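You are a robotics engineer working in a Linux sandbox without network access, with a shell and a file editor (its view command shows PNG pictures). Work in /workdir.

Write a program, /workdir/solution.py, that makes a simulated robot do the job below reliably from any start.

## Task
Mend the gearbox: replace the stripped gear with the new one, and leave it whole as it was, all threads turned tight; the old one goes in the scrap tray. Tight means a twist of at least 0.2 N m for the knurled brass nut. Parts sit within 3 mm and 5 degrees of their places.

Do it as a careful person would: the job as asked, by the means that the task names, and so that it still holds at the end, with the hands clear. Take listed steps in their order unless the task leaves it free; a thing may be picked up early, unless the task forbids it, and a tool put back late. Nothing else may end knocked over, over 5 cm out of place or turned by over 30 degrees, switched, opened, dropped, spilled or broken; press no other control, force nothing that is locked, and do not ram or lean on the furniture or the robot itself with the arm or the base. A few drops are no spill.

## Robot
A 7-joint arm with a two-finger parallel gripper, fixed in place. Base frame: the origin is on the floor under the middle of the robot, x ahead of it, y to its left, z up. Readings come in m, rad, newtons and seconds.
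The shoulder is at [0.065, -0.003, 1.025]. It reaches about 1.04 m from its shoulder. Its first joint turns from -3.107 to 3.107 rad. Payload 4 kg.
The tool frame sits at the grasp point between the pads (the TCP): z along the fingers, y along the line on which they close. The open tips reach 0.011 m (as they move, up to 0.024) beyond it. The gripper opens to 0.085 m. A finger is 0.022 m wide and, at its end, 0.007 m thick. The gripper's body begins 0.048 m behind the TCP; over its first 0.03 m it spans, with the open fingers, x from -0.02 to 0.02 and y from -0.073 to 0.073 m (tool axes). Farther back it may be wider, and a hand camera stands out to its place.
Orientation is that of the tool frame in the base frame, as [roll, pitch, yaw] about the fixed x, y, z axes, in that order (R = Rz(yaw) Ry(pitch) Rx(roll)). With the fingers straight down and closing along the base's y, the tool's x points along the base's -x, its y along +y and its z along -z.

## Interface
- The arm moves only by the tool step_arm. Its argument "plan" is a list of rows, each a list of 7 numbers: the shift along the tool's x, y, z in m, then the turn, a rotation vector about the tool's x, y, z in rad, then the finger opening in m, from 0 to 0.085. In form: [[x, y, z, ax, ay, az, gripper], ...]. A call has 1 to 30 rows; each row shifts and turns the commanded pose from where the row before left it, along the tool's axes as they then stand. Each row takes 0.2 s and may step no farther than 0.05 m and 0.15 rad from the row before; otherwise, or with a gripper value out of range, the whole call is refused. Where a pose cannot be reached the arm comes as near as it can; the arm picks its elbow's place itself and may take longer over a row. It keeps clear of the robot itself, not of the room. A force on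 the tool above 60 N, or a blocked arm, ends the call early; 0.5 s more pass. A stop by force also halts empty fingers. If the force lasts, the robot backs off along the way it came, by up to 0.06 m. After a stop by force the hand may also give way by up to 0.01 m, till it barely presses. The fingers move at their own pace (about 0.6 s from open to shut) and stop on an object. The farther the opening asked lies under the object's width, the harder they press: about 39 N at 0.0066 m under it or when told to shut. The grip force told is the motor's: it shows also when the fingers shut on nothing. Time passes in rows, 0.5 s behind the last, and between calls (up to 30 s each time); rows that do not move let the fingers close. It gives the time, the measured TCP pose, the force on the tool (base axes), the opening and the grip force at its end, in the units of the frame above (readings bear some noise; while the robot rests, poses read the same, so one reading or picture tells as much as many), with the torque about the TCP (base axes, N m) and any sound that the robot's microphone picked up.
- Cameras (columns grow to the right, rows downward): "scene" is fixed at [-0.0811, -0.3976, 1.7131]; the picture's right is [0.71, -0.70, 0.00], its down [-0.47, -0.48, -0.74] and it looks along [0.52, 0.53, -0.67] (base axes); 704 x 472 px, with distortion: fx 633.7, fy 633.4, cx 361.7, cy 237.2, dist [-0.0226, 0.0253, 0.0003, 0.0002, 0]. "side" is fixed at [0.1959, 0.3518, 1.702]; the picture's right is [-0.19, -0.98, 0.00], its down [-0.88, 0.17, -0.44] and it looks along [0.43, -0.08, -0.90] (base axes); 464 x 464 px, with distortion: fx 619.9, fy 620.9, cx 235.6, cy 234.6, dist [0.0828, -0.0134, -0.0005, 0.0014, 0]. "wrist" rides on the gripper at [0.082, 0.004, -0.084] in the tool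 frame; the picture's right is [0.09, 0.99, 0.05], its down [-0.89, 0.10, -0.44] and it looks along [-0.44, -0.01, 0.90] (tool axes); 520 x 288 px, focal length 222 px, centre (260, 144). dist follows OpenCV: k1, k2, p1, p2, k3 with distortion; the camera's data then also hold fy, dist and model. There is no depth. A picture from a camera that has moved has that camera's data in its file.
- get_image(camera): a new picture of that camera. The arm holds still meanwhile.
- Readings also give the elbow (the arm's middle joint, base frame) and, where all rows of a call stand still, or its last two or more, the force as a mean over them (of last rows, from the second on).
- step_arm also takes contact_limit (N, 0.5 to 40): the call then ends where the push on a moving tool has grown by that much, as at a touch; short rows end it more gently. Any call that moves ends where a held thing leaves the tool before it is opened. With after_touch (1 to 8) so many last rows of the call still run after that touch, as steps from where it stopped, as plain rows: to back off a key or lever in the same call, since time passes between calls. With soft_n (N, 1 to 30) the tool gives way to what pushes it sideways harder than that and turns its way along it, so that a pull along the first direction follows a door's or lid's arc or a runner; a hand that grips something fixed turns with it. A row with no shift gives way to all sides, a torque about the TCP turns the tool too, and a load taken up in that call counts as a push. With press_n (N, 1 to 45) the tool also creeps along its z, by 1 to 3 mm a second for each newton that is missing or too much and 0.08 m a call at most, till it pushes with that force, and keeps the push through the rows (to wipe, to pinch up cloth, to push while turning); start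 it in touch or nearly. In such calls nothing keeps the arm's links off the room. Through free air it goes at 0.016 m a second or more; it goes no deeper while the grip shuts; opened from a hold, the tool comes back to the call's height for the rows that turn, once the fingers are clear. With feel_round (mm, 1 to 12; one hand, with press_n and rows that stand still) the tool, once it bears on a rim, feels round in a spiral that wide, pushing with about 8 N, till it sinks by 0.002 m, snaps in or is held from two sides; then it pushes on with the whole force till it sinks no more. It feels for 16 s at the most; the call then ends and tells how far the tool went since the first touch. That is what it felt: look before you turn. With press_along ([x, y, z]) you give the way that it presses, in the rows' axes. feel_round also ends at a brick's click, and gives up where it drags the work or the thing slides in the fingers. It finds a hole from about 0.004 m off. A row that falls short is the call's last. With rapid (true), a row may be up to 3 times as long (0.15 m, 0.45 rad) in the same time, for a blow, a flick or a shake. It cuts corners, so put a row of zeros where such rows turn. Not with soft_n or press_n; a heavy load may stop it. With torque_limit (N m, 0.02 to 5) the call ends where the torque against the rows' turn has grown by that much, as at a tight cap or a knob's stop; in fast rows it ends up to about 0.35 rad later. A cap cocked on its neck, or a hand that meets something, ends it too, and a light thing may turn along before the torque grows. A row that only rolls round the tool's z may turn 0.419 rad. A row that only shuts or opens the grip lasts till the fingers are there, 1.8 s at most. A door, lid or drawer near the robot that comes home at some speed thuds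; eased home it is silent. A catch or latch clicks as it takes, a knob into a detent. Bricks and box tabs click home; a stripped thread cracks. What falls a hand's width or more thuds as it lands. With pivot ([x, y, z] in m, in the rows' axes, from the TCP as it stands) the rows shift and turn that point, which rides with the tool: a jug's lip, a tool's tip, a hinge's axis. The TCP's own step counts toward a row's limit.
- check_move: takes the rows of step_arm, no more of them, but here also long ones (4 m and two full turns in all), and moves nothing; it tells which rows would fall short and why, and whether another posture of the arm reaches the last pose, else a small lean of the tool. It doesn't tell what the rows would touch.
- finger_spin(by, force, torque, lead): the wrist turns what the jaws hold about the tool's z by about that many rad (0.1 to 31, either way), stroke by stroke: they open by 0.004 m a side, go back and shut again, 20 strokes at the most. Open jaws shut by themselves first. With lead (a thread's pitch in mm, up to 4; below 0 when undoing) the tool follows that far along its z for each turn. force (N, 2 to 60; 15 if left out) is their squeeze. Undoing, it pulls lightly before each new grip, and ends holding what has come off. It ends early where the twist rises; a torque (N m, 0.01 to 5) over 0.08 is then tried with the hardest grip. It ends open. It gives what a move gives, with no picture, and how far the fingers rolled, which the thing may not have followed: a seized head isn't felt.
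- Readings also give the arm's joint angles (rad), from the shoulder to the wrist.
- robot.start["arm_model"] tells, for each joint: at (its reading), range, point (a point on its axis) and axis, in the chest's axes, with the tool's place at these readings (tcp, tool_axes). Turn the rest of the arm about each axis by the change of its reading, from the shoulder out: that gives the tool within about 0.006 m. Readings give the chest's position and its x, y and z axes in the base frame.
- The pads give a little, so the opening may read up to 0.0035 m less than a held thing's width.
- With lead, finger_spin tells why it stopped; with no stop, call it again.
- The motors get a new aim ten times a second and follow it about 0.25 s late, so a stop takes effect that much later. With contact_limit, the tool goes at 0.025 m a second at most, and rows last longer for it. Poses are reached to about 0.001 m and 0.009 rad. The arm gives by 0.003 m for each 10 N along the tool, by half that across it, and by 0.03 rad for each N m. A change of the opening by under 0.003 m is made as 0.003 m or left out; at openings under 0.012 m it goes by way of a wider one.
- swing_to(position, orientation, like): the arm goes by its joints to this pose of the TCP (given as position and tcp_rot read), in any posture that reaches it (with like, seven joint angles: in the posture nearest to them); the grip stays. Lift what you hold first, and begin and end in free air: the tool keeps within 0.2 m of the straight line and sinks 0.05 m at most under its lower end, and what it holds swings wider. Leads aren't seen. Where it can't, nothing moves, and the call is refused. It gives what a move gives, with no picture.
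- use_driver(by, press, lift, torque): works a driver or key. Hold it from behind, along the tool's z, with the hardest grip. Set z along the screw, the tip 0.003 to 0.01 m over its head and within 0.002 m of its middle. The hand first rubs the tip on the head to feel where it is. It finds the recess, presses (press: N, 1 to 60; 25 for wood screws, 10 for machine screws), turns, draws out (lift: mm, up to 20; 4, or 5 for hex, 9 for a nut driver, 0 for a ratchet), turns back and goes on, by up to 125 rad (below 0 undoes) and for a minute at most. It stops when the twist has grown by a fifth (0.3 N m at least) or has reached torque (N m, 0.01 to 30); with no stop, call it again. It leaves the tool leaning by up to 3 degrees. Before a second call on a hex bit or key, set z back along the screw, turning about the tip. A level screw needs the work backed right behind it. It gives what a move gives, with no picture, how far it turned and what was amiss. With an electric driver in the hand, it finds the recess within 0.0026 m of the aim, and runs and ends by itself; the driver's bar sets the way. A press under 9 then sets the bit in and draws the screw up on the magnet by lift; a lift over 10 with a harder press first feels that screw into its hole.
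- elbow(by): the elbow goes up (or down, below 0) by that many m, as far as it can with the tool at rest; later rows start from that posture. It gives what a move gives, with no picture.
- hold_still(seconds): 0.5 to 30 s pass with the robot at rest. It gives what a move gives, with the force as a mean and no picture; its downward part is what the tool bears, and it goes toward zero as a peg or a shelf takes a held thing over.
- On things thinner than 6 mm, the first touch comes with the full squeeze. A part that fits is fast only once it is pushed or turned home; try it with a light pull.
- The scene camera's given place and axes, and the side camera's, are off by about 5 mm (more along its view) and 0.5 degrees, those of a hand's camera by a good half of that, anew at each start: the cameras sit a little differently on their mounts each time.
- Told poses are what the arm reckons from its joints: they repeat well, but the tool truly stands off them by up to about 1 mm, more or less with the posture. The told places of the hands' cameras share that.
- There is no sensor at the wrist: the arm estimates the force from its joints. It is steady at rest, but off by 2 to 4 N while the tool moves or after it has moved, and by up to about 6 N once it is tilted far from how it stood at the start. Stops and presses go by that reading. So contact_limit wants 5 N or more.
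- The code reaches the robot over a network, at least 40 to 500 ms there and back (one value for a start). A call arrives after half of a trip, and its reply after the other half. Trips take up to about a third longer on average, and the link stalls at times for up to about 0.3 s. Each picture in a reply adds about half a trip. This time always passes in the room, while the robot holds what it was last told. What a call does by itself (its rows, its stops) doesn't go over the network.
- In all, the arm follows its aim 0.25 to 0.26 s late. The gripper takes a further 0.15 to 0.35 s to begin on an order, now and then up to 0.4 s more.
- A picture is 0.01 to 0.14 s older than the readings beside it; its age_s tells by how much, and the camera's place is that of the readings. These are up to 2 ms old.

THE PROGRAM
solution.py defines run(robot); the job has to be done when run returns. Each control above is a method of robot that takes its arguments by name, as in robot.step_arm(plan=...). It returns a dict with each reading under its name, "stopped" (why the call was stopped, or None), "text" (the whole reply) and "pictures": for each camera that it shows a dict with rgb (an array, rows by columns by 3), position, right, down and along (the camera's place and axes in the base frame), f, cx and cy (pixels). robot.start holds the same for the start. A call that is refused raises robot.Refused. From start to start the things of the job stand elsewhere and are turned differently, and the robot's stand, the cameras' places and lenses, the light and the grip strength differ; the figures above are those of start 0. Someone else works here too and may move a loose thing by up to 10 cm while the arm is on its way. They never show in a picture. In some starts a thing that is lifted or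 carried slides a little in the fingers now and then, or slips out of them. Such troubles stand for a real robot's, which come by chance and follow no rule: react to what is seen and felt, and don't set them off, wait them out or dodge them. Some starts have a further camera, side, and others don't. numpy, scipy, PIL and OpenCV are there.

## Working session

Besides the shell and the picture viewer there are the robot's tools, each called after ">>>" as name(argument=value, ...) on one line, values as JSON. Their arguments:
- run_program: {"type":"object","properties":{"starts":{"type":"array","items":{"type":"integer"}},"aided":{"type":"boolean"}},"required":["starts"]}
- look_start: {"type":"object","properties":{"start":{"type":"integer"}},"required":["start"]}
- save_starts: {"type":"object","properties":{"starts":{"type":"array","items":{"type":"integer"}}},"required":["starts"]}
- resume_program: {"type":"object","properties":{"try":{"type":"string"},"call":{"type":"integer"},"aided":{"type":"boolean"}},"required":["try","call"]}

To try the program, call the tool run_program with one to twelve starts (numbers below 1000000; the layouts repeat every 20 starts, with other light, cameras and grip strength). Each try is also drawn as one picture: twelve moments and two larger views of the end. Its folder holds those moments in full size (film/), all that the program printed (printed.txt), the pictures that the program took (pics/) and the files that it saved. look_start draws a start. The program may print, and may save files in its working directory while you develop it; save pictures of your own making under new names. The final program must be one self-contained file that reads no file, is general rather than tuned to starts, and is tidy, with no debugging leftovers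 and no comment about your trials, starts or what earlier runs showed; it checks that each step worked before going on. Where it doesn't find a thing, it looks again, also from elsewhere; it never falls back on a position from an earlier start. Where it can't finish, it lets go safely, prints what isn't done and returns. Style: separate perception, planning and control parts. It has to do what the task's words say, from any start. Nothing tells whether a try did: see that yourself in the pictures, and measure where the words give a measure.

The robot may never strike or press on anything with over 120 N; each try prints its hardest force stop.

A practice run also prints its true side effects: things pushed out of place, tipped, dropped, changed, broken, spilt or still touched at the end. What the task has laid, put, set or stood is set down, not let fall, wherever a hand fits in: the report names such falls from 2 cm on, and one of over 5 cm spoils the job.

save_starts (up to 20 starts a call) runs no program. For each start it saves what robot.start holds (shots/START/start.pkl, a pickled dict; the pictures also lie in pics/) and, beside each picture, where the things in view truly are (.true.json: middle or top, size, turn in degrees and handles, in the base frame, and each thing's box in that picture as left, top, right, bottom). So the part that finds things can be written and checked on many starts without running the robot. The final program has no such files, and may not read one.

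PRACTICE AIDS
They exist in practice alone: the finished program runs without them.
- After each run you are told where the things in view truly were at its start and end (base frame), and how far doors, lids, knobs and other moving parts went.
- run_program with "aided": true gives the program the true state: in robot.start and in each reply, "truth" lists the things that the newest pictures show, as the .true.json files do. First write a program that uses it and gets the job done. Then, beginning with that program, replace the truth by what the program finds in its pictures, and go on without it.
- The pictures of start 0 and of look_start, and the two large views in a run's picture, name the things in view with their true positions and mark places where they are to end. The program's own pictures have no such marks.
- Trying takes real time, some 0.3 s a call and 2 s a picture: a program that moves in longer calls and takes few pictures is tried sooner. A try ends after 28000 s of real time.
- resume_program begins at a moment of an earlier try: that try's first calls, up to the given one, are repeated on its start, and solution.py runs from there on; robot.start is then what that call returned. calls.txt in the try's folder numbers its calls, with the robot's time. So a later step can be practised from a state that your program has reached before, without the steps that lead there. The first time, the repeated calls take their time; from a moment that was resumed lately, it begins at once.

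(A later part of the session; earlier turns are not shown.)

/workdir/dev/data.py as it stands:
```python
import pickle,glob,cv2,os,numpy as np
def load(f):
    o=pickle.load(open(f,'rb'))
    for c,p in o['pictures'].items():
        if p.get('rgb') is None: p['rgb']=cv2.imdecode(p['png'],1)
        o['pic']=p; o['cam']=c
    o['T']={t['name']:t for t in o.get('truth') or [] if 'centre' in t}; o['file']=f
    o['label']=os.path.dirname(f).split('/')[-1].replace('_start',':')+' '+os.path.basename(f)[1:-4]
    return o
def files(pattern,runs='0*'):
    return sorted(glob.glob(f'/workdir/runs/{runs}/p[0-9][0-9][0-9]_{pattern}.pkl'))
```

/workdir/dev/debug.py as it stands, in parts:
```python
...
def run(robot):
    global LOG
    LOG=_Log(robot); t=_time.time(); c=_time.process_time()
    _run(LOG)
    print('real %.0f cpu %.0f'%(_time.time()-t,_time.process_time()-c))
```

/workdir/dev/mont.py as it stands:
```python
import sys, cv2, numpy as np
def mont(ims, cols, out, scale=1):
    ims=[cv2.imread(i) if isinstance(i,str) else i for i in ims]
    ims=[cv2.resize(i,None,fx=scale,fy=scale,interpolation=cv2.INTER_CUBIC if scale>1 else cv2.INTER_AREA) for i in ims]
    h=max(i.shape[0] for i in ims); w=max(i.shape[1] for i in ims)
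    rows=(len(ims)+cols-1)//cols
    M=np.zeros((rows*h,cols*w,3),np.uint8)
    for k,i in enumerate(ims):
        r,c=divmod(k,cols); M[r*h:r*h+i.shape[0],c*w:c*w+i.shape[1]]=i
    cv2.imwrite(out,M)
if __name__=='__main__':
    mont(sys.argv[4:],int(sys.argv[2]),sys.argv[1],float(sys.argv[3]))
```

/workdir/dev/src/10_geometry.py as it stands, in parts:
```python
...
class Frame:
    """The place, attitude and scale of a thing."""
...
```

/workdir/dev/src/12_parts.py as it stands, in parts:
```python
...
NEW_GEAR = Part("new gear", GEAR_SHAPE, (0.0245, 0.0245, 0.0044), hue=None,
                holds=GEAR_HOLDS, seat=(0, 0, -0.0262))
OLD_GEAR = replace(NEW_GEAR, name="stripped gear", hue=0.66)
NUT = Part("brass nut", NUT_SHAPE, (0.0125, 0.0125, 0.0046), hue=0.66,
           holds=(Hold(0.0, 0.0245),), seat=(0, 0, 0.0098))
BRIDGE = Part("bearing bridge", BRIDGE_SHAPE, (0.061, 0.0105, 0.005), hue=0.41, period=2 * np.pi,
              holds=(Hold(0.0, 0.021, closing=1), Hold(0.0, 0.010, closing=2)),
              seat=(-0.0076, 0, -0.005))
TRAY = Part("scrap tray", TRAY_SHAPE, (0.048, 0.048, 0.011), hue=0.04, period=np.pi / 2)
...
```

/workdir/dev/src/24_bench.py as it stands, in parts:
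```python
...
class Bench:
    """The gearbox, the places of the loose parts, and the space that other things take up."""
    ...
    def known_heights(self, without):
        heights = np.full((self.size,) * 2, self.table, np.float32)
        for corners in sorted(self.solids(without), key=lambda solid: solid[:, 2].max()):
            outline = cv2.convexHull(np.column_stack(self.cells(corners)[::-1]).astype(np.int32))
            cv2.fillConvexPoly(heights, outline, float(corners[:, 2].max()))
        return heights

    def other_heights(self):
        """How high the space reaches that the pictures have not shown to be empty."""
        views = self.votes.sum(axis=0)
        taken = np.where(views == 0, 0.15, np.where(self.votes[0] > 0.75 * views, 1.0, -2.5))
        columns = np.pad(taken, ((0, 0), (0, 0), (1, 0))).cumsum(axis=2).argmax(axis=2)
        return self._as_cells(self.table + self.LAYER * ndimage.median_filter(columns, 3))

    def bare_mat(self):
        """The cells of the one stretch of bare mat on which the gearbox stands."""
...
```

```bash
cd /workdir && cut -c1-230 runs/013_start1/log.txt
```

```text
1 3.0 swing_to swing<sweep_for_gearbox  [0.3834, 0.4076, 1.0649] [3.138, 0.002, 2.471] F [-0.8, -0.4, -1.4] M -0.11 w 0.0853 0.0  
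2 PIC 0 sweep_for_gearbox wrist 
3 4.5 swing_to swing<sweep_for_gearbox  [0.4514, 0.3424, 1.0648] [3.138, -0.002, 2.295] F [-1.4, 0.5, -1.4] M -0.07 w 0.0853 0.0  
4 PIC 1 sweep_for_gearbox wrist 
5 5.9 swing_to swing<sweep_for_gearbox  [0.5064, 0.2671, 1.065] [3.14, 0.0, 2.112] F [-1.6, 1.4, -0.6] M 0.07 w 0.0853 0.1  
6 PIC 2 sweep_for_gearbox wrist 
  # find_gearbox  [637.6 259.1 793.7 y-93 t0] 2.3s
7 10.5 swing_to swing<measure_gearbox  [0.5957, 0.2311, 1.0646] [-3.14, 0.002, 1.517] F [-2.1, 0.5, -1.5] M 0.05 w 0.0853 0.0  
8 12.1  cross<measure_gearbox  [0.5956, 0.2316, 0.9037] [-3.14, 0.002, 1.517] F [-1.0, 0.4, -0.6] M -0.02 w 0.0853 0.0  
9 PIC 3 measure_gearbox wrist 
10 14.2  cross<measure_gearbox  [0.6631, 0.2581, 0.8535] [3.138, -0.002, 2.365] F [-0.4, 1.0, -0.1] M 0.04 w 0.0853 0.1  
11 15.5 swing_to swing<cross  [0.6621, 0.2577, 0.8533] [-3.138, 0.0, 2.361] F [-0.5, 1.0, -0.9] M -0.08 w 0.0853 0.1  
12 PIC 4 measure_gearbox wrist knurled[0.635, 0.263, 0.806]y-93t0
13 18.9 swing_to swing<cross  [0.6455, 0.2587, 0.8535] [-3.141, 0.0, 1.517] F [-0.8, 0.6, 0.3] M -0.1 w 0.0853 0.1  
14 22.1 swing_to swing<cross  [0.6295, 0.2599, 0.8538] [-3.14, -0.003, 0.665] F [-0.9, 0.0, -0.9] M 0.0 w 0.0853 0.0  
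15 25.4 swing_to swing<cross  [0.613, 0.2609, 0.8536] [-3.138, 0.002, -0.19] F [-1.2, 1.2, -1.5] M -0.07 w 0.0853 0.1  
16 PIC 5 measure_gearbox wrist knurled[0.635, 0.263, 0.806]y-93t0
17 28.8 swing_to swing<cross  [0.6253, 0.2602, 0.8535] [-3.138, 0.002, 0.661] F [-1.4, 0.2, -2.2] M -0.11 w 0.0853 0.0  
18 32.0 swing_to swing<cross  [0.6381, 0.259, 0.8536] [3.141, 0.0, 1.51] F [-2.0, 1.5, -0.1] M -0.06 w 0.0853 0.1  
19 PIC 6 measure_gearbox wrist knurled[0.635, 0.263, 0.806]y-93t0
  # find_gearbox  [635.2 263.0 795.9 y-93 t0] 2.0s
20 36.2  measure_gearbox  [0.6347, 0.2631, 0.8511] [3.141, 0.0, 1.512] F [0.0, 0.1, 0.8] M -0.1 w 0.0 36.4  
21 39.0  measure_gearbox {'contact_limit': 6} [0.6351, 0.2628, 0.8372] [-3.14, 0.0, 1.512] F [-1.0, 0.5, 1.0] M -0.05 w 0.0 35.3  stopped in row 11: TOUCH
22 39.8  measure_gearbox  [0.6345, 0.2627, 0.8508] [3.141, 0.0, 1.512] F [-1.6, 1.1, -3.0] M -0.02 w 0.0 36.2  
23 42.3  rise<survey  [0.6342, 0.2628, 1.0654] [3.141, 0.0, 1.512] F [-1.5, 1.4, -0.7] M -0.04 w 0.0 36.1  
24 43.7  cross<survey  [0.5684, 0.375, 1.0653] [3.14, 0.003, 1.526] F [-0.1, 0.4, -1.6] M 0.0 w 0.0848 0.0  
25 PIC 7 survey wrist 
26 45.2  cross<survey  [0.4902, 0.4619, 1.0644] [3.14, 0.003, 1.526] F [0.1, 0.5, -0.7] M -0.09 w 0.0848 0.1  
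27 PIC 8 survey wrist 
28 47.4  cross<survey  [0.4752, 0.2803, 1.065] [3.142, -0.002, 1.525] F [-1.5, 0.9, -1.1] M 0.0 w 0.0848 0.1  
29 PIC 9 survey wrist 
30 50.3  cross<survey  [0.4947, 0.0594, 1.0646] [3.142, 0.0, 1.525] F [-0.6, 1.1, -1.4] M 0.01 w 0.0848 0.0  
31 PIC 10 survey wrist 
32 52.8  cross<survey  [0.6543, 0.0526, 1.066] [3.142, 0.0, 1.525] F [-1.5, 0.8, -2.4] M -0.09 w 0.0848 0.0  
33 53.8 swing_to swing<cross  [0.6544, 0.0519, 1.0657] [3.142, 0.0, 1.525] F [-1.1, 1.2, -2.3] M -0.09 w 0.0848 0.0  
34 PIC 11 survey wrist 
35 55.6  cross<survey  [0.6491, 0.2264, 1.0663] [3.141, 0.003, 1.526] F [-0.8, -0.4, -1.5] M -0.07 w 0.0848 0.1  
36 57.1 swing_to swing<cross  [0.6491, 0.2263, 1.0657] [3.141, 0.0, 1.525] F [-0.3, 1.1, -0.7] M -0.07 w 0.0848 0.1  
37 PIC 12 survey wrist 
  # best_match scrap tray {'tumbled': False} (0.8223, '[616.0 -5.2 745.3 y82 t0]') 1.4s
  # best_match new gear {'tumbled': False} (0.925, '[628.6 127.5 738.5 y0 t0]') 0.5s
  # === BRING brass nut park
  # grasp brass nut  ('[635.2 263.0 824.2 y57 t180]', 'G[0.0 -0.0 16.4 y150 t180]') 0.0s
38 61.1  set_fingers<travel  [0.649, 0.2265, 1.065] [3.141, 0.0, 1.525] F [-0.6, 0.9, -1.2] M -0.11 w 0.0392 0.0  
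39 62.5  cross<travel  [0.6349, 0.2627, 1.0085] [3.141, 0.0, 1.0] F [0.2, 0.3, -0.7] M -0.15 w 0.0392 0.0  
40 64.7  travel<take  [0.6358, 0.263, 0.8496] [3.14, 0.0, 1.0] F [-2.1, 0.4, -0.6] M -0.05 w 0.0392 0.0  
41 67.1  feel_to<take {'contact_limit': 6} [0.6353, 0.263, 0.8239] [3.141, 0.0, 0.999] F [-1.1, 1.6, -0.8] M 0.04 w 0.0392 0.0  
42 145.2 finger_spin unscrew<take {'by': -31.0, 'force': 40, 'lead': -1.0} [0.6347, 0.2628, 0.8267] [3.141, 0.006, -2.84] F [0.0, 0.1, -1.9] M -0.07 w 0.0384 0.1 {'fingers rolled': -15.01, 'strokes': 6} 
43 217.0 finger_spin unscrew<take {'by': -31.0, 'force': 40, 'lead': -1.0} [0.6347, 0.2625, 0.8296] [3.131, 0.007, -2.665] F [-1.1, 0.6, -0.7] M -0.19 w 0.0384 0.1 {'fingers rolled': -12.741, 'strokes': 5} 
44 289.1 finger_spin unscrew<take {'by': -31.0, 'force': 40, 'lead': -1.0} [0.6351, 0.2629, 0.8312] [3.131, -0.007, -2.676] F [-1.0, 1.5, -0.8] M -0.09 w 0.0384 0.0 {'fingers rolled': -12.566, 'strokes': 5} 
45 352.3 finger_spin unscrew<take {'by': -31.0, 'force': 40, 'lead': -1.0} [0.6354, 0.263, 0.837] [3.138, -0.005, -2.684] F [-0.3, -0.4, -1.1] M -0.2 w 0.0252 44.9 {'fingers rolled': -9.442, 'strokes': 6} it has come off its threa
46 353.1  set_fingers<close_on  [0.6354, 0.263, 0.8368] [3.138, -0.005, -2.684] F [-0.4, -0.3, -1.1] M -0.2 w 0.0252 45.1  
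47 354.9  feel_to<take {'contact_limit': 25} [0.6352, 0.2626, 0.8525] [3.138, -0.005, -2.684] F [-1.0, -0.3, -2.0] M -0.21 w 0.0252 44.6  
  # parking  [535.2 123.0 760.2 y117 t180] 0.1s
48 370.5 swing_to swing<cross  [0.6186, 0.2401, 0.8509] [3.138, -0.004, -1.896] F [-0.7, 1.2, -2.1] M -0.06 w 0.0252 44.7  
49 373.7 swing_to swing<cross  [0.6019, 0.2163, 0.8499] [3.138, 0.0, -1.11] F [-1.1, 1.5, -0.3] M -0.1 w 0.0248 45.4  
50 376.8 swing_to swing<cross  [0.5851, 0.193, 0.8496] [3.138, 0.0, -0.321] F [-1.3, 1.0, -2.4] M 0.02 w 0.0248 45.0  
51 379.9 swing_to swing<cross  [0.5689, 0.1699, 0.849] [-3.14, 0.0, 0.471] F [-1.2, 0.9, 0.3] M -0.01 w 0.0248 44.6  
52 383.0 swing_to swing<cross  [0.5515, 0.146, 0.8469] [3.14, 0.0, 1.255] F [-0.4, 0.9, -0.9] M 0.05 w 0.0248 44.9  
53 386.1 swing_to swing<cross  [0.5349, 0.1231, 0.8464] [3.138, 0.0, 2.047] F [-1.0, 0.9, -1.5] M -0.09 w 0.0248 44.2  
54 387.5  travel<park  [0.5352, 0.123, 0.7802] [3.138, 0.002, 2.047] F [-1.3, 1.2, -0.7] M 0.01 w 0.0248 44.8  
55 388.5  feel_to<travel {'contact_limit': 6} [0.5353, 0.1231, 0.7766] [3.138, 0.0, 2.047] F [-2.1, 0.6, -1.7] M 0.0 w 0.0248 45.1  
56 391.8  lower_to<park {'contact_limit': 6} [0.5354, 0.1231, 0.7577] [3.14, 0.0, 2.047] F [-1.3, -0.2, 0.5] M 0.09 w 0.0248 44.5  stopped in row 13: TOUCH
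57 393.0  set_fingers<let_go  [0.5355, 0.1231, 0.7577] [3.14, 0.0, 2.047] F [-1.3, -0.3, 0.2] M 0.06 w 0.0388 0.2  
58 394.4  release<park  [0.5351, 0.1228, 0.7827] [3.138, 0.0, 2.047] F [-1.9, 2.2, -0.7] M -0.18 w 0.0388 0.1  
59 395.2  rise<travel  [0.5346, 0.1229, 0.8052] [3.138, 0.002, 2.047] F [-0.8, 1.3, -1.9] M -0.16 w 0.0388 0.1  
60 396.4  set_fingers<travel  [0.5348, 0.1229, 0.8047] [3.138, 0.002, 2.047] F [-1.4, 0.7, -1.1] M -0.21 w 0.0848 0.2  
61 397.8  cross<travel  [0.5542, 0.0773, 0.8209] [3.138, 0.0, 1.524] F [-0.6, 1.3, -0.5] M -0.08 w 0.0848 0.0  
62 398.9 swing_to swing<cross  [0.5538, 0.0774, 0.8208] [3.138, 0.0, 1.524] F [-1.8, 2.1, -0.3] M -0.05 w 0.0848 0.0  
63 PIC 13 look_at wrist 
64 400.1  rise<travel  [0.5531, 0.0781, 0.8604] [3.138, -0.002, 1.524] F [-1.5, 1.1, 0.0] M -0.05 w 0.0848 0.0  
65 401.5  cross<travel  [0.4521, 0.1345, 0.8606] [3.137, 0.0, 1.524] F [-0.3, 1.3, -1.6] M -0.08 w 0.0848 0.2  
66 402.3 swing_to swing<cross  [0.4526, 0.1344, 0.8606] [3.138, 0.0, 1.524] F [0.0, 1.4, -2.0] M -0.09 w 0.0848 0.1  
67 403.2  travel<look_at  [0.453, 0.1347, 0.8368] [3.138, 0.0, 1.522] F [-0.2, 2.0, -0.3] M 0.05 w 0.0848 0.0  
68 PIC 14 look_at wrist 
  # best_match brass nut {'tumbled': False} (0.7474, '[535.8 123.2 744.1 y0 t0]') 0.2s
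  # === BRING bearing bridge park
  # grasp bearing bridge  ('[635.6 270.7 811.7 y87 t180]', 'G[0.0 0.0 19.1 y180 t180]') 0.0s
69 405.8  rise<travel  [0.453, 0.1338, 1.0096] [3.138, -0.002, 1.524] F [-0.9, 1.0, -2.7] M -0.19 w 0.0848 0.1  
70 407.4  set_fingers<travel  [0.453, 0.1343, 1.0083] [3.138, 0.0, 1.522] F [-1.9, 0.5, -2.3] M -0.16 w 0.0352 0.0  
71 409.4  cross<travel  [0.6356, 0.2709, 1.009] [-3.141, 0.002, 1.522] F [-0.8, 0.4, -1.6] M -0.07 w 0.0352 0.0  
72 410.6  travel<take  [0.6352, 0.2709, 0.9632] [3.14, 0.0, 1.522] F [-1.4, 1.4, -0.2] M 0.07 w 0.0352 0.0  
73 417.2  feel_to<travel {'contact_limit': 6} [0.6356, 0.2709, 0.8741] [3.138, 0.0, 1.522] F [-2.2, 1.3, 0.6] M 0.06 w 0.0352 0.1  
74 420.4  feel_to<travel {'contact_limit': 6} [0.6355, 0.2709, 0.8346] [3.139, 0.0, 1.522] F [-1.8, 2.8, 0.0] M 0.02 w 0.0352 0.1  
75 422.8  feel_to<take {'contact_limit': 6} [0.6358, 0.2708, 0.809] [3.139, 0.0, 1.522] F [-0.5, 1.5, 0.2] M -0.03 w 0.0352 0.1  
76 424.1  set_fingers<close_on  [0.6359, 0.2709, 0.8094] [3.138, 0.0, 1.522] F [-0.3, 1.9, 0.5] M -0.02 w 0.022 39.6  
77 PIC 15 shift_of_load wrist bearing[0.636, 0.27, 0.794]y-93t0 stripped[0.635, 0.263, 0.777]y-93t0
  # shift_in_hand bearing bridge  -0.0004 0.0s
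78 426.7  feel_to<take {'contact_limit': 25} [0.6353, 0.2711, 0.8353] [3.138, 0.0, 1.522] F [-1.5, 1.1, -1.2] M -0.18 w 0.022 39.8  
  # parking  None 0.1s
  # PRINT Stopped, as there is no room to lay down the bearing bridge. Not done: take off the nut and the bridge; put the stripped gear in the tray; fit the new gear; put the bridge back; screw the nut tight; see that the stripped
  # parking  None 0.1s
79 429.9  feel_to<withdraw {'contact_limit': 6} [0.6359, 0.2713, 0.8093] [3.139, 0.0, 1.522] F [-0.4, 2.0, -1.8] M 0.04 w 0.022 39.0  stopped in row 12: TOUCH
80 431.1  set_fingers<let_go  [0.6359, 0.2713, 0.8092] [3.139, 0.0, 1.522] F [-0.4, 1.9, -2.0] M 0.04 w 0.036 0.0  
81 432.4  release<withdraw  [0.6357, 0.2711, 0.835] [3.138, -0.002, 1.522] F [-1.8, 2.1, -1.0] M -0.08 w 0.036 0.0  
82 435.0  rise<withdraw  [0.6316, 0.2692, 1.0648] [3.138, -0.002, 1.524] F [-1.7, 0.4, -1.3] M -0.07 w 0.036 0.0  
  # PRINT real 296 cpu 8
```

```bash
cd /workdir && grep -n "BRING\|PRINT" runs/013_start6/log.txt; awk '/BRING brass nut screw_on/{f=1} f' runs/013_start6/log.txt | head -75 | cut -c1-260
```

```text
41:  # === BRING brass nut park
68:  # === BRING bearing bridge park
96:  # === BRING stripped gear scrap
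131:  # === BRING new gear fit
150:  # PRINT Trying again: the new gear has to be gripped anew, squarely.
200:  # === BRING bearing bridge fit
233:  # === BRING brass nut screw_on
266:  # PRINT Trying again: the nut's thread doesn't catch.
301:  # PRINT Trying again: the nut's thread doesn't catch.
343:  # PRINT Trying again: the nut's thread doesn't catch.
378:  # PRINT Trying again: the nut's thread doesn't catch.
414:  # PRINT Trying again: the nut's thread doesn't catch.
456:  # PRINT Trying again: the nut's thread doesn't catch.
499:  # PRINT Trying again: the nut's thread doesn't catch.
538:  # PRINT Trying again: the nut's thread doesn't catch.
556:  # PRINT Stopped, as the brass nut didn't get there in 8 attempts. Not done: screw the nut tight; see that the stripped gear is still in the tray.
558:  # PRINT real 774 cpu 22
  # === BRING brass nut screw_on
190 552.8  cross<travel  [0.6104, 0.0261, 0.8306] [-3.141, -0.002, 1.578] F [-1.0, 0.0, -0.9] M 0.06 w 0.085 0.0  
191 554.0 swing_to swing<cross  [0.6108, 0.0262, 0.8312] [3.141, 0.002, 1.576] F [-1.5, 0.2, -1.3] M 0.05 w 0.085 0.0  
192 555.1  travel<look_at  [0.6112, 0.0262, 0.8258] [3.141, 0.002, 1.576] F [-0.9, -0.9, -0.3] M 0.06 w 0.085 0.1  
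193 PIC 42 look_at wrist 
194 557.6  cross<travel  [0.5127, 0.065, 0.8266] [3.138, 0.002, 1.576] F [-1.0, 0.1, -0.2] M -0.19 w 0.085 0.1  
195 PIC 43 look_at wrist 
  # best_match brass nut {'tumbled': False} (0.8475, '[576.0 67.1 746.4 y-0 t0]') 0.2s
  # grasp brass nut  ('[576.0 67.1 762.8 y90 t180]', 'G[0.0 -0.0 16.4 y90 t180]') 0.0s
196 560.5  set_fingers<travel  [0.513, 0.0647, 0.8264] [-3.141, 0.002, 1.576] F [-1.1, 0.1, -0.3] M -0.04 w 0.0386 0.1  
197 561.9  cross<travel  [0.5759, 0.0667, 0.8034] [-3.14, 0.002, 1.576] F [-1.3, 1.1, -0.7] M 0.09 w 0.0386 0.1  
198 563.1  travel<take  [0.5759, 0.0669, 0.7877] [-3.141, 0.002, 1.576] F [-1.0, 0.7, -0.3] M -0.06 w 0.0386 0.0  
199 PIC 44 take wrist knurled[0.575, 0.066, 0.743]y4t0
  # tracked brass nut  [575.8 67.1 746.4 y0 t0] 0.0s
200 566.4  feel_to<take {'contact_limit': 6} [0.576, 0.0669, 0.7622] [-3.141, 0.002, 1.576] F [-0.6, 0.7, 0.4] M 0.04 w 0.0386 0.0  
201 568.6  set_fingers<close_on  [0.5761, 0.0669, 0.7626] [-3.141, 0.002, 1.585] F [-0.4, 0.5, 0.3] M 0.1 w 0.025 44.8  
202 PIC 45 shift_of_load wrist knurled[0.576, 0.066, 0.743]y4t0
  # shift_in_hand brass nut  0.0003 0.0s
203 570.9  feel_to<take {'contact_limit': 25} [0.5758, 0.0667, 0.7711] [3.14, 0.002, 1.585] F [-1.2, 0.5, -1.3] M -0.02 w 0.025 45.1  
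  # seating  [675.5 205.5 824.2 y90 t180] 0.0s
204 572.7  rise<travel  [0.5755, 0.0667, 0.8457] [-3.141, 0.002, 1.585] F [-0.7, -0.4, -0.6] M 0.05 w 0.025 45.5  
205 574.7  cross<travel  [0.6758, 0.2054, 0.8473] [-3.14, 0.0, 1.576] F [-1.5, 1.2, -0.8] M -0.09 w 0.025 45.3  
206 PIC 46 shift_of_load wrist bearing[0.675, 0.212, 0.794]y-90t0 knurled[0.675, 0.205, 0.828]y3t0
  # shift_in_hand brass nut  0.0001 0.0s
207 578.0  feel_to<thread_on {'contact_limit': 6} [0.6755, 0.206, 0.8313] [-3.14, -0.002, 1.578] F [-0.7, 0.2, 0.5] M 0.1 w 0.025 44.7  stopped in row 8: TOUCH
208 580.9  start_thread<screw_on {'press_n': 5} [0.6756, 0.2059, 0.8311] [-3.136, -0.002, 0.278] F [-3.9, 1.1, 4.3] M -0.03 w 0.025 45.1  
209 583.2  start_thread<screw_on {'contact_limit': 12} [0.6756, 0.2059, 0.8311] [-3.136, -0.002, 0.278] F [-2.2, 3.5, -6.3] M -0.07 w 0.025 44.8  
210 584.8  start_thread<screw_on  [0.6756, 0.2059, 0.8311] [-3.136, -0.002, 0.278] F [-4.7, 2.6, 0.8] M -0.07 w 0.025 44.3  
  # start_thread  False 0.0s
211 587.7  start_thread<screw_on {'press_n': 5} [0.6751, 0.2057, 0.8307] [-3.138, 0.004, -1.019] F [-7.1, 0.2, 5.0] M 0.08 w 0.025 45.1  
212 590.1  start_thread<screw_on {'contact_limit': 12} [0.6751, 0.2057, 0.8308] [-3.14, 0.004, -1.019] F [-4.1, 1.1, -2.7] M 0.06 w 0.025 45.3  
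213 591.6  start_thread<screw_on  [0.6751, 0.2057, 0.8307] [-3.138, 0.004, -1.019] F [-6.6, 0.3, 4.3] M 0.05 w 0.025 44.7  
  # start_thread  False 0.0s
  # PRINT Trying again: the nut's thread doesn't catch.
  # parking  [575.5 65.5 762.2 y90 t180] 0.1s
214 592.8  rise<travel  [0.6751, 0.2057, 0.8308] [-3.14, 0.004, -1.019] F [0.6, 2.6, -15.3] M 0.07 w 0.025 45.3  
215 596.0 swing_to swing<cross  [0.6712, 0.2045, 0.8323] [-3.054, -0.084, -0.137] F [21.7, 44.6, -26.8] M -0.01 w 0.0246 45.1  
216 597.7 swing_to swing<cross  [0.6671, 0.1997, 0.8433] [-3.056, -0.091, -0.074] F [-1.1, -1.4, 0.4] M 0.03 w 0.0137 0.1 {'stops so far': '1, the hardest at 68 N'} the force on the tool passed its limit at 68 N (the readings are from after the stop); the comm
217 599.5  set_fingers<let_go  [0.6651, 0.2034, 0.8401] [-3.049, -0.084, -0.072] F [-0.8, 0.4, -0.7] M 0.1 w 0.0386 0.0 {'stops so far': '1, the hardest at 68 N'} 
218 601.4  release<free_hand  [0.6651, 0.2033, 0.8649] [-3.049, -0.084, -0.072] F [-0.5, 0.7, 0.6] M -0.06 w 0.0386 0.1 {'stops so far': '1, the hardest at 68 N'} 
219 603.4  set_fingers<travel  [0.6652, 0.2031, 0.865] [-3.049, -0.084, -0.072] F [-0.5, 0.7, 0.7] M -0.05 w 0.085 0.0 {'stops so far': '1, the hardest at 68 N'} 
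220 607.1 swing_to swing<cross  [0.6853, 0.1798, 0.8787] [3.138, -0.065, 0.752] F [-0.5, 0.3, 0.6] M 0.0 w 0.085 0.1 {'stops so far': '1, the hardest at 68 N'} 
221 610.6 swing_to swing<cross  [0.7046, 0.1596, 0.8892] [3.14, -0.002, 1.573] F [-1.0, -0.1, -0.3] M -0.02 w 0.085 0.1 {'stops so far': '1, the hardest at 68 N'} 
222 PIC 47 look_at wrist 
223 613.0  cross<travel  [0.6056, 0.1986, 0.8887] [3.138, -0.002, 1.578] F [-0.5, 0.2, 0.1] M 0.01 w 0.085 0.0 {'stops so far': '1, the hardest at 68 N'} 
224 PIC 48 look_at wrist 
  # on_stud brass nut  [675.5 206.4 815.2 y-90 t2] 0.0s
  # grasp brass nut  ('[676.0 206.4 831.7 y90 t178]', 'G[0.0 -0.0 16.4 y-180 t180]') 0.0s
225 615.9  set_fingers<travel  [0.6061, 0.1987, 0.8886] [-3.142, -0.002, 1.58] F [-0.8, 1.0, 0.2] M 0.02 w 0.0386 0.1 {'stops so far': '1, the hardest at 68 N'} 
226 617.4  cross<travel  [0.6761, 0.2059, 0.8571] [-3.11, 0.0, 1.58] F [-2.8, 0.1, -1.5] M 0.0 w 0.0386 0.1 {'stops so far': '1, the hardest at 68 N'} 
227 620.1  feel_to<take {'contact_limit': 6} [0.6756, 0.2061, 0.8307] [-3.11, 0.0, 1.58] F [-0.9, -1.3, -0.2] M 0.03 w 0.0386 0.0 {'stops so far': '1, the hardest at 68 N'} 
228 642.9 finger_spin unscrew<take {'by': -31.0, 'force': 40, 'lead': -1.0} [0.6752, 0.205, 0.8376] [3.134, -0.023, -2.962] F [-0.6, 0.8, -1.2] M -0.12 w 0.025 45.4 {'stops so far': '1, the hardest at 68 N', 'fingers rolled': -4.887, 'strokes': 3} it has come 
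229 644.1  set_fingers<close_on  [0.6752, 0.2049, 0.8374] [3.134, -0.023, -2.962] F [-0.6, 0.7, -1.3] M -0.11 w 0.025 46.0 {'stops so far': '1, the hardest at 68 N'} 
230 645.6  feel_to<take {'contact_limit': 25} [0.6754, 0.2051, 0.8456] [3.134, -0.023, -2.962] F [-0.4, 0.3, -2.3] M 0.0 w 0.025 46.2 {'stops so far': '1, the hardest at 68 N'} 
  # seating  [675.5 205.8 823.8 y90 t180] 0.0s
231 648.8 swing_to swing<cross  [0.6753, 0.2056, 0.8468] [-3.135, -0.014, 2.449] F [-0.8, -0.2, -1.3] M -0.02 w 0.025 46.5 {'stops so far': '1, the hardest at 68 N'} 
232 652.5 swing_to swing<cross  [0.6748, 0.2057, 0.8478] [-3.14, -0.002, 1.575] F [-0.9, -0.3, -1.5] M -0.04 w 0.025 45.5 {'stops so far': '1, the hardest at 68 N'} 
233 PIC 49 shift_of_load wrist bearing[0.675, 0.212, 0.794]y-90t0 knurled[0.675, 0.205, 0.828]y112t2
  # shift_in_hand brass nut  0.0001 0.0s
234 655.6  feel_to<thread_on {'contact_limit': 6} [0.6753, 0.2065, 0.8314] [-3.14, -0.002, 1.576] F [-1.3, -0.6, 0.2] M 0.15 w 0.0246 45.5 {'stops so far': '1, the hardest at 68 N'} stopped in row 8: TOUCH
235 658.6  start_thread<screw_on {'press_n': 5} [0.6758, 0.2061, 0.8311] [-3.14, -0.002, 0.274] F [-3.3, 0.6, 5.0] M 0.09 w 0.0246 45.8 {'stops so far': '1, the hardest at 68 N'} 
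236 661.0  start_thread<screw_on {'contact_limit': 12} [0.6758, 0.2061, 0.8311] [-3.14, -0.002, 0.274] F [0.8, 1.9, -8.8] M 0.09 w 0.0246 45.6 {'stops so far': '1, the hardest at 68 N'} 
237 662.6  start_thread<screw_on  [0.6758, 0.2061, 0.8311] [-3.14, -0.002, 0.275] F [-3.7, 0.3, -0.1] M 0.11 w 0.0246 45.8 {'stops so far': '1, the hardest at 68 N'} 
  # start_thread  False 0.0s
238 665.6  start_thread<screw_on {'press_n': 5} [0.6754, 0.2054, 0.8309] [-3.14, 0.0, -1.02] F [-6.4, -1.5, 3.5] M 0.16 w 0.0246 46.2 {'stops so far': '1, the hardest at 68 N'} 
239 668.0  start_thread<screw_on {'contact_limit': 12} [0.6754, 0.2054, 0.8309] [-3.14, 0.0, -1.021] F [-2.5, -0.1, -2.9] M 0.16 w 0.0246 45.5 {'stops so far': '1, the hardest at 68 N'} 
240 669.6  start_thread<screw_on  [0.6754, 0.2054, 0.8309] [-3.14, 0.0, -1.021] F [-5.1, -0.8, 4.8] M 0.17 w 0.0246 46.0 {'stops so far': '1, the hardest at 68 N'} 
  # start_thread  False 0.0s
  # PRINT Trying again: the nut's thread doesn't catch.
  # parking  [575.5 65.8 761.8 y90 t180] 0.1s
241 670.8  rise<travel  [0.6754, 0.2054, 0.831] [-3.142, 0.0, -1.021] F [2.3, 1.3, -14.2] M 0.15 w 0.0246 46.1 {'stops so far': '1, the hardest at 68 N'} 
242 674.4 swing_to swing<cross  [0.6437, 0.1621, 0.8511] [3.131, -0.002, -0.156] F [-0.5, -0.4, -1.0] M 0.08 w 0.016 1.7 {'stops so far': '1, the hardest at 68 N'} the held thing left the tool; the commanded pose is now the measured one
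243 676.1  set_fingers<let_go  [0.6441, 0.163, 0.8507] [3.131, -0.002, -0.156] F [-0.2, -0.9, 0.3] M 0.01 w 0.0382 0.1 {'stops so far': '1, the hardest at 68 N'} 
244 677.9  release<free_hand  [0.6441, 0.1627, 0.8764] [3.131, -0.004, -0.156] F [-2.2, 0.2, -0.7] M -0.17 w 0.0382 0.1 {'stops so far': '1, the hardest at 68 N'} 
245 679.6  set_fingers<travel  [0.6441, 0.1628, 0.876] [3.131, -0.002, -0.156] F [-2.2, 0.3, -1.1] M -0.17 w 0.085 0.0 {'stops so far': '1, the hardest at 68 N'} 
```

```bash
cd /workdir && cat dev/src.py dev/show.py; ls runs/013_start1
cat > dev/t_map.py <<'E'
import sys; sys.path.insert(0,'/workdir/dev')
from src import *
import pickle, zlib, glob
def bench_of(f):
    s=pickle.load(open(f,'rb')); b=Bench(Frame(**s['box']))
    P={p.name:p for p in (NUT,BRIDGE,OLD_GEAR,NEW_GEAR,TRAY)}
    b.places={P[k]:Frame(**v) for k,v in s['places'].items()}
    b.votes=np.frombuffer(zlib.decompress(s['votes']),np.int16).reshape(b.votes.shape).copy(); return b,s
def draw(b):
    o=b.other_heights()-b.table; k=b.known_heights(None)-b.table; m=b.bare_mat()
    im=cv2.applyColorMap(np.clip(np.sqrt(np.clip(o,0,1)/0.3)*255,0,255).astype(np.uint8),cv2.COLORMAP_HOT)[...,::-1].copy()
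    im[m&(o<0.001)]=(0,90,0); im[k>0.001]=im[k>0.001]//2+(0,60,127)
    return np.ascontiguousarray(im[::-1,::-1][60:-60,60:-60])
if __name__=='__main__':
    ims=[draw(bench_of(f)[0]) for a in sys.argv[2:] for f in sorted(glob.glob('/workdir/runs/'+a))]
    mont(ims,int(sys.argv[1]))
E
python3 dev/t_map.py 3 '013_start*/state03*.pkl' '013_start1/state068.pkl' 013_start6/state189.pkl
```

```text
import glob,sys,os
if os.path.exists("/workdir/view/a.png"): os.remove("/workdir/view/a.png")
sys.path.insert(0,'/workdir/dev')
for _f in sorted(glob.glob('/workdir/dev/src/*.py')): exec(compile(open(_f).read(),_f,'exec'))
from data import load,files
from mont import mont
np.set_printoptions(precision=2,suppress=True,linewidth=220)
def overlay(pic,items,scale=3,pad=25,label='',gamma=0.7,size=None):
    px=np.vstack([pic.outline(s,f)[1] for s,f in items])
    c=(px.min(0)+px.max(0))/2; h=(px.max(0)-px.min(0))/2+pad
    if size: scale=size/(2*h.max()); h=np.array([h.max()]*2)
    M=np.array([[scale,0,-(c[0]-h[0])*scale],[0,scale,-(c[1]-h[1])*scale]])
    im=cv2.warpAffine(pic.rgb,M,(int(2*h[0]*scale),int(2*h[1]*scale)),flags=cv2.INTER_CUBIC)
    im=(255*(np.clip(im,0,255)/255)**gamma).astype(np.uint8)[...,::-1].copy()
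    for p in px[pic.shows(px)]: cv2.circle(im,tuple(np.round((p-c+h)*scale*16).astype(int)),12,(0,255,0),-1,cv2.LINE_AA,4)
    cv2.putText(im,label,(3,12),0,0.4,(0,255,255),1)
    return im
import pickle,time,types
def cal(): return pickle.load(open('/workdir/dev/cal.pkl','rb'))
def tool_of(r): return Frame(np.array(r['position']),Rotation.from_euler('xyz',r['tcp_rot']).as_matrix())
def wrist(o,c=dict(mount=np.zeros(6),bal=1)):
    p=Picture(o['pic'],c['mount'],c['bal']); t=tool_of(o['reading'])
    for b in finger_blocks(o['reading']['gripper_width']): p.hide(t.to_world(b.reshape(-1,3)))
    return p
NAMES={NUT:'knurled brass nut',BRIDGE:'bearing bridge',OLD_GEAR:'stripped gear',NEW_GEAR:'new gear',TRAY:'scrap tray'}
import sys,glob,pickle,cv2,os
sys.path.insert(0,'/workdir/dev')
from mont import mont
from data import load
cols,scale=int(sys.argv[1]),float(sys.argv[2])
crop=os.environ.get('CROP'); gam=float(os.environ.get('GAMMA',1))
ims=[]
for spec in sys.argv[3:]:
    run,n=spec.split(':')
    for f in sorted(glob.glob(f'/workdir/runs/{run}/p*_{n}.pkl')+glob.glob(f'/workdir/runs/{run}/p{n}_*.pkl')):
        o=load(f); im=o['pic']['rgb'][...,::-1].copy()
        if crop:
            x0,y0,x1,y1=map(int,crop.split(',')); im=im[y0:y1,x0:x1]
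        im=(255*(im/255.)**gam).astype('uint8')
        im=cv2.resize(im,None,fx=scale,fy=scale,interpolation=cv2.INTER_CUBIC if scale>=1 else cv2.INTER_AREA)
        cv2.putText(im,o['label'],(4,16),0,0.5,(0,255,255),1); ims.append(im)
mont(ims,cols,'/workdir/view/a.png')
calls.txt
film
film.png
log.txt
p000_sweep_for_gearbox.pkl
p001_sweep_for_gearbox.pkl
p002_sweep_for_gearbox.pkl
p003_measure_gearbox.pkl
p004_measure_gearbox.pkl
p005_measure_gearbox.pkl
p006_measure_gearbox.pkl
p007_survey.pkl
p008_survey.pkl
p009_survey.pkl
p010_survey.pkl
p011_survey.pkl
p012_survey.pkl
p013_look_at.pkl
p014_look_at.pkl
p015_shift_of_load.pkl
pics
printed.txt
solution.py
start.pkl
state037.pkl
state068.pklTraceback (most recent call last):
  File "/workdir/dev/t_map.py", line 16, in <module>
    mont(ims,int(sys.argv[1]))
    ~~~~^^^^^^^^^^^^^^^^^^^^^^
TypeError: mont() missing 1 required positional argument: 'out'
```

View /workdir/view/a.png

```text
The path /workdir/view/a.png does not exist. Please provide a valid path.
```

```bash
cd /workdir && sed -i 's/def mont(\(.*\),out/def mont(\1,out="\/workdir\/view\/a.png"/' dev/mont.py && cat dev/mont.py dev/data.py && python3 dev/t_map.py 3 '013_start*/state03*.pkl' '013_start1/state068.pkl' 013_start6/state189.pkl
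```

```text
import sys, cv2, numpy as np
def mont(ims, cols, out, scale=1):
    ims=[cv2.imread(i) if isinstance(i,str) else i for i in ims]
    ims=[cv2.resize(i,None,fx=scale,fy=scale,interpolation=cv2.INTER_CUBIC if scale>1 else cv2.INTER_AREA) for i in ims]
    h=max(i.shape[0] for i in ims); w=max(i.shape[1] for i in ims)
    rows=(len(ims)+cols-1)//cols
    M=np.zeros((rows*h,cols*w,3),np.uint8)
    for k,i in enumerate(ims):
        r,c=divmod(k,cols); M[r*h:r*h+i.shape[0],c*w:c*w+i.shape[1]]=i
    cv2.imwrite(out,M)
if __name__=='__main__':
    mont(sys.argv[4:],int(sys.argv[2]),sys.argv[1],float(sys.argv[3]))
import pickle,glob,cv2,os,numpy as np
def load(f):
    o=pickle.load(open(f,'rb'))
    for c,p in o['pictures'].items():
        if p.get('rgb') is None: p['rgb']=cv2.imdecode(p['png'],1)
        o['pic']=p; o['cam']=c
    o['T']={t['name']:t for t in o.get('truth') or [] if 'centre' in t}; o['file']=f
    o['label']=os.path.dirname(f).split('/')[-1].replace('_start',':')+' '+os.path.basename(f)[1:-4]
    return o
def files(pattern,runs='0*'):
    return sorted(glob.glob(f'/workdir/runs/{runs}/p[0-9][0-9][0-9]_{pattern}.pkl'))Traceback (most recent call last):
  File "/workdir/dev/t_map.py", line 16, in <module>
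    mont(ims,int(sys.argv[1]))
    ~~~~^^^^^^^^^^^^^^^^^^^^^^
TypeError: mont() missing 1 required positional argument: 'out'
```

View /workdir/view/a.png

```text
The path /workdir/view/a.png does not exist. Please provide a valid path.
```

```bash
cd /workdir && sed -i 's#def mont(ims, cols, out,#def mont(ims, cols, out="/workdir/view/a.png",#' dev/mont.py && python3 dev/t_map.py 3 '013_start*/state03*.pkl' '013_start1/state068.pkl' 013_start6/state189.pkl
```

```text
(no output)
```

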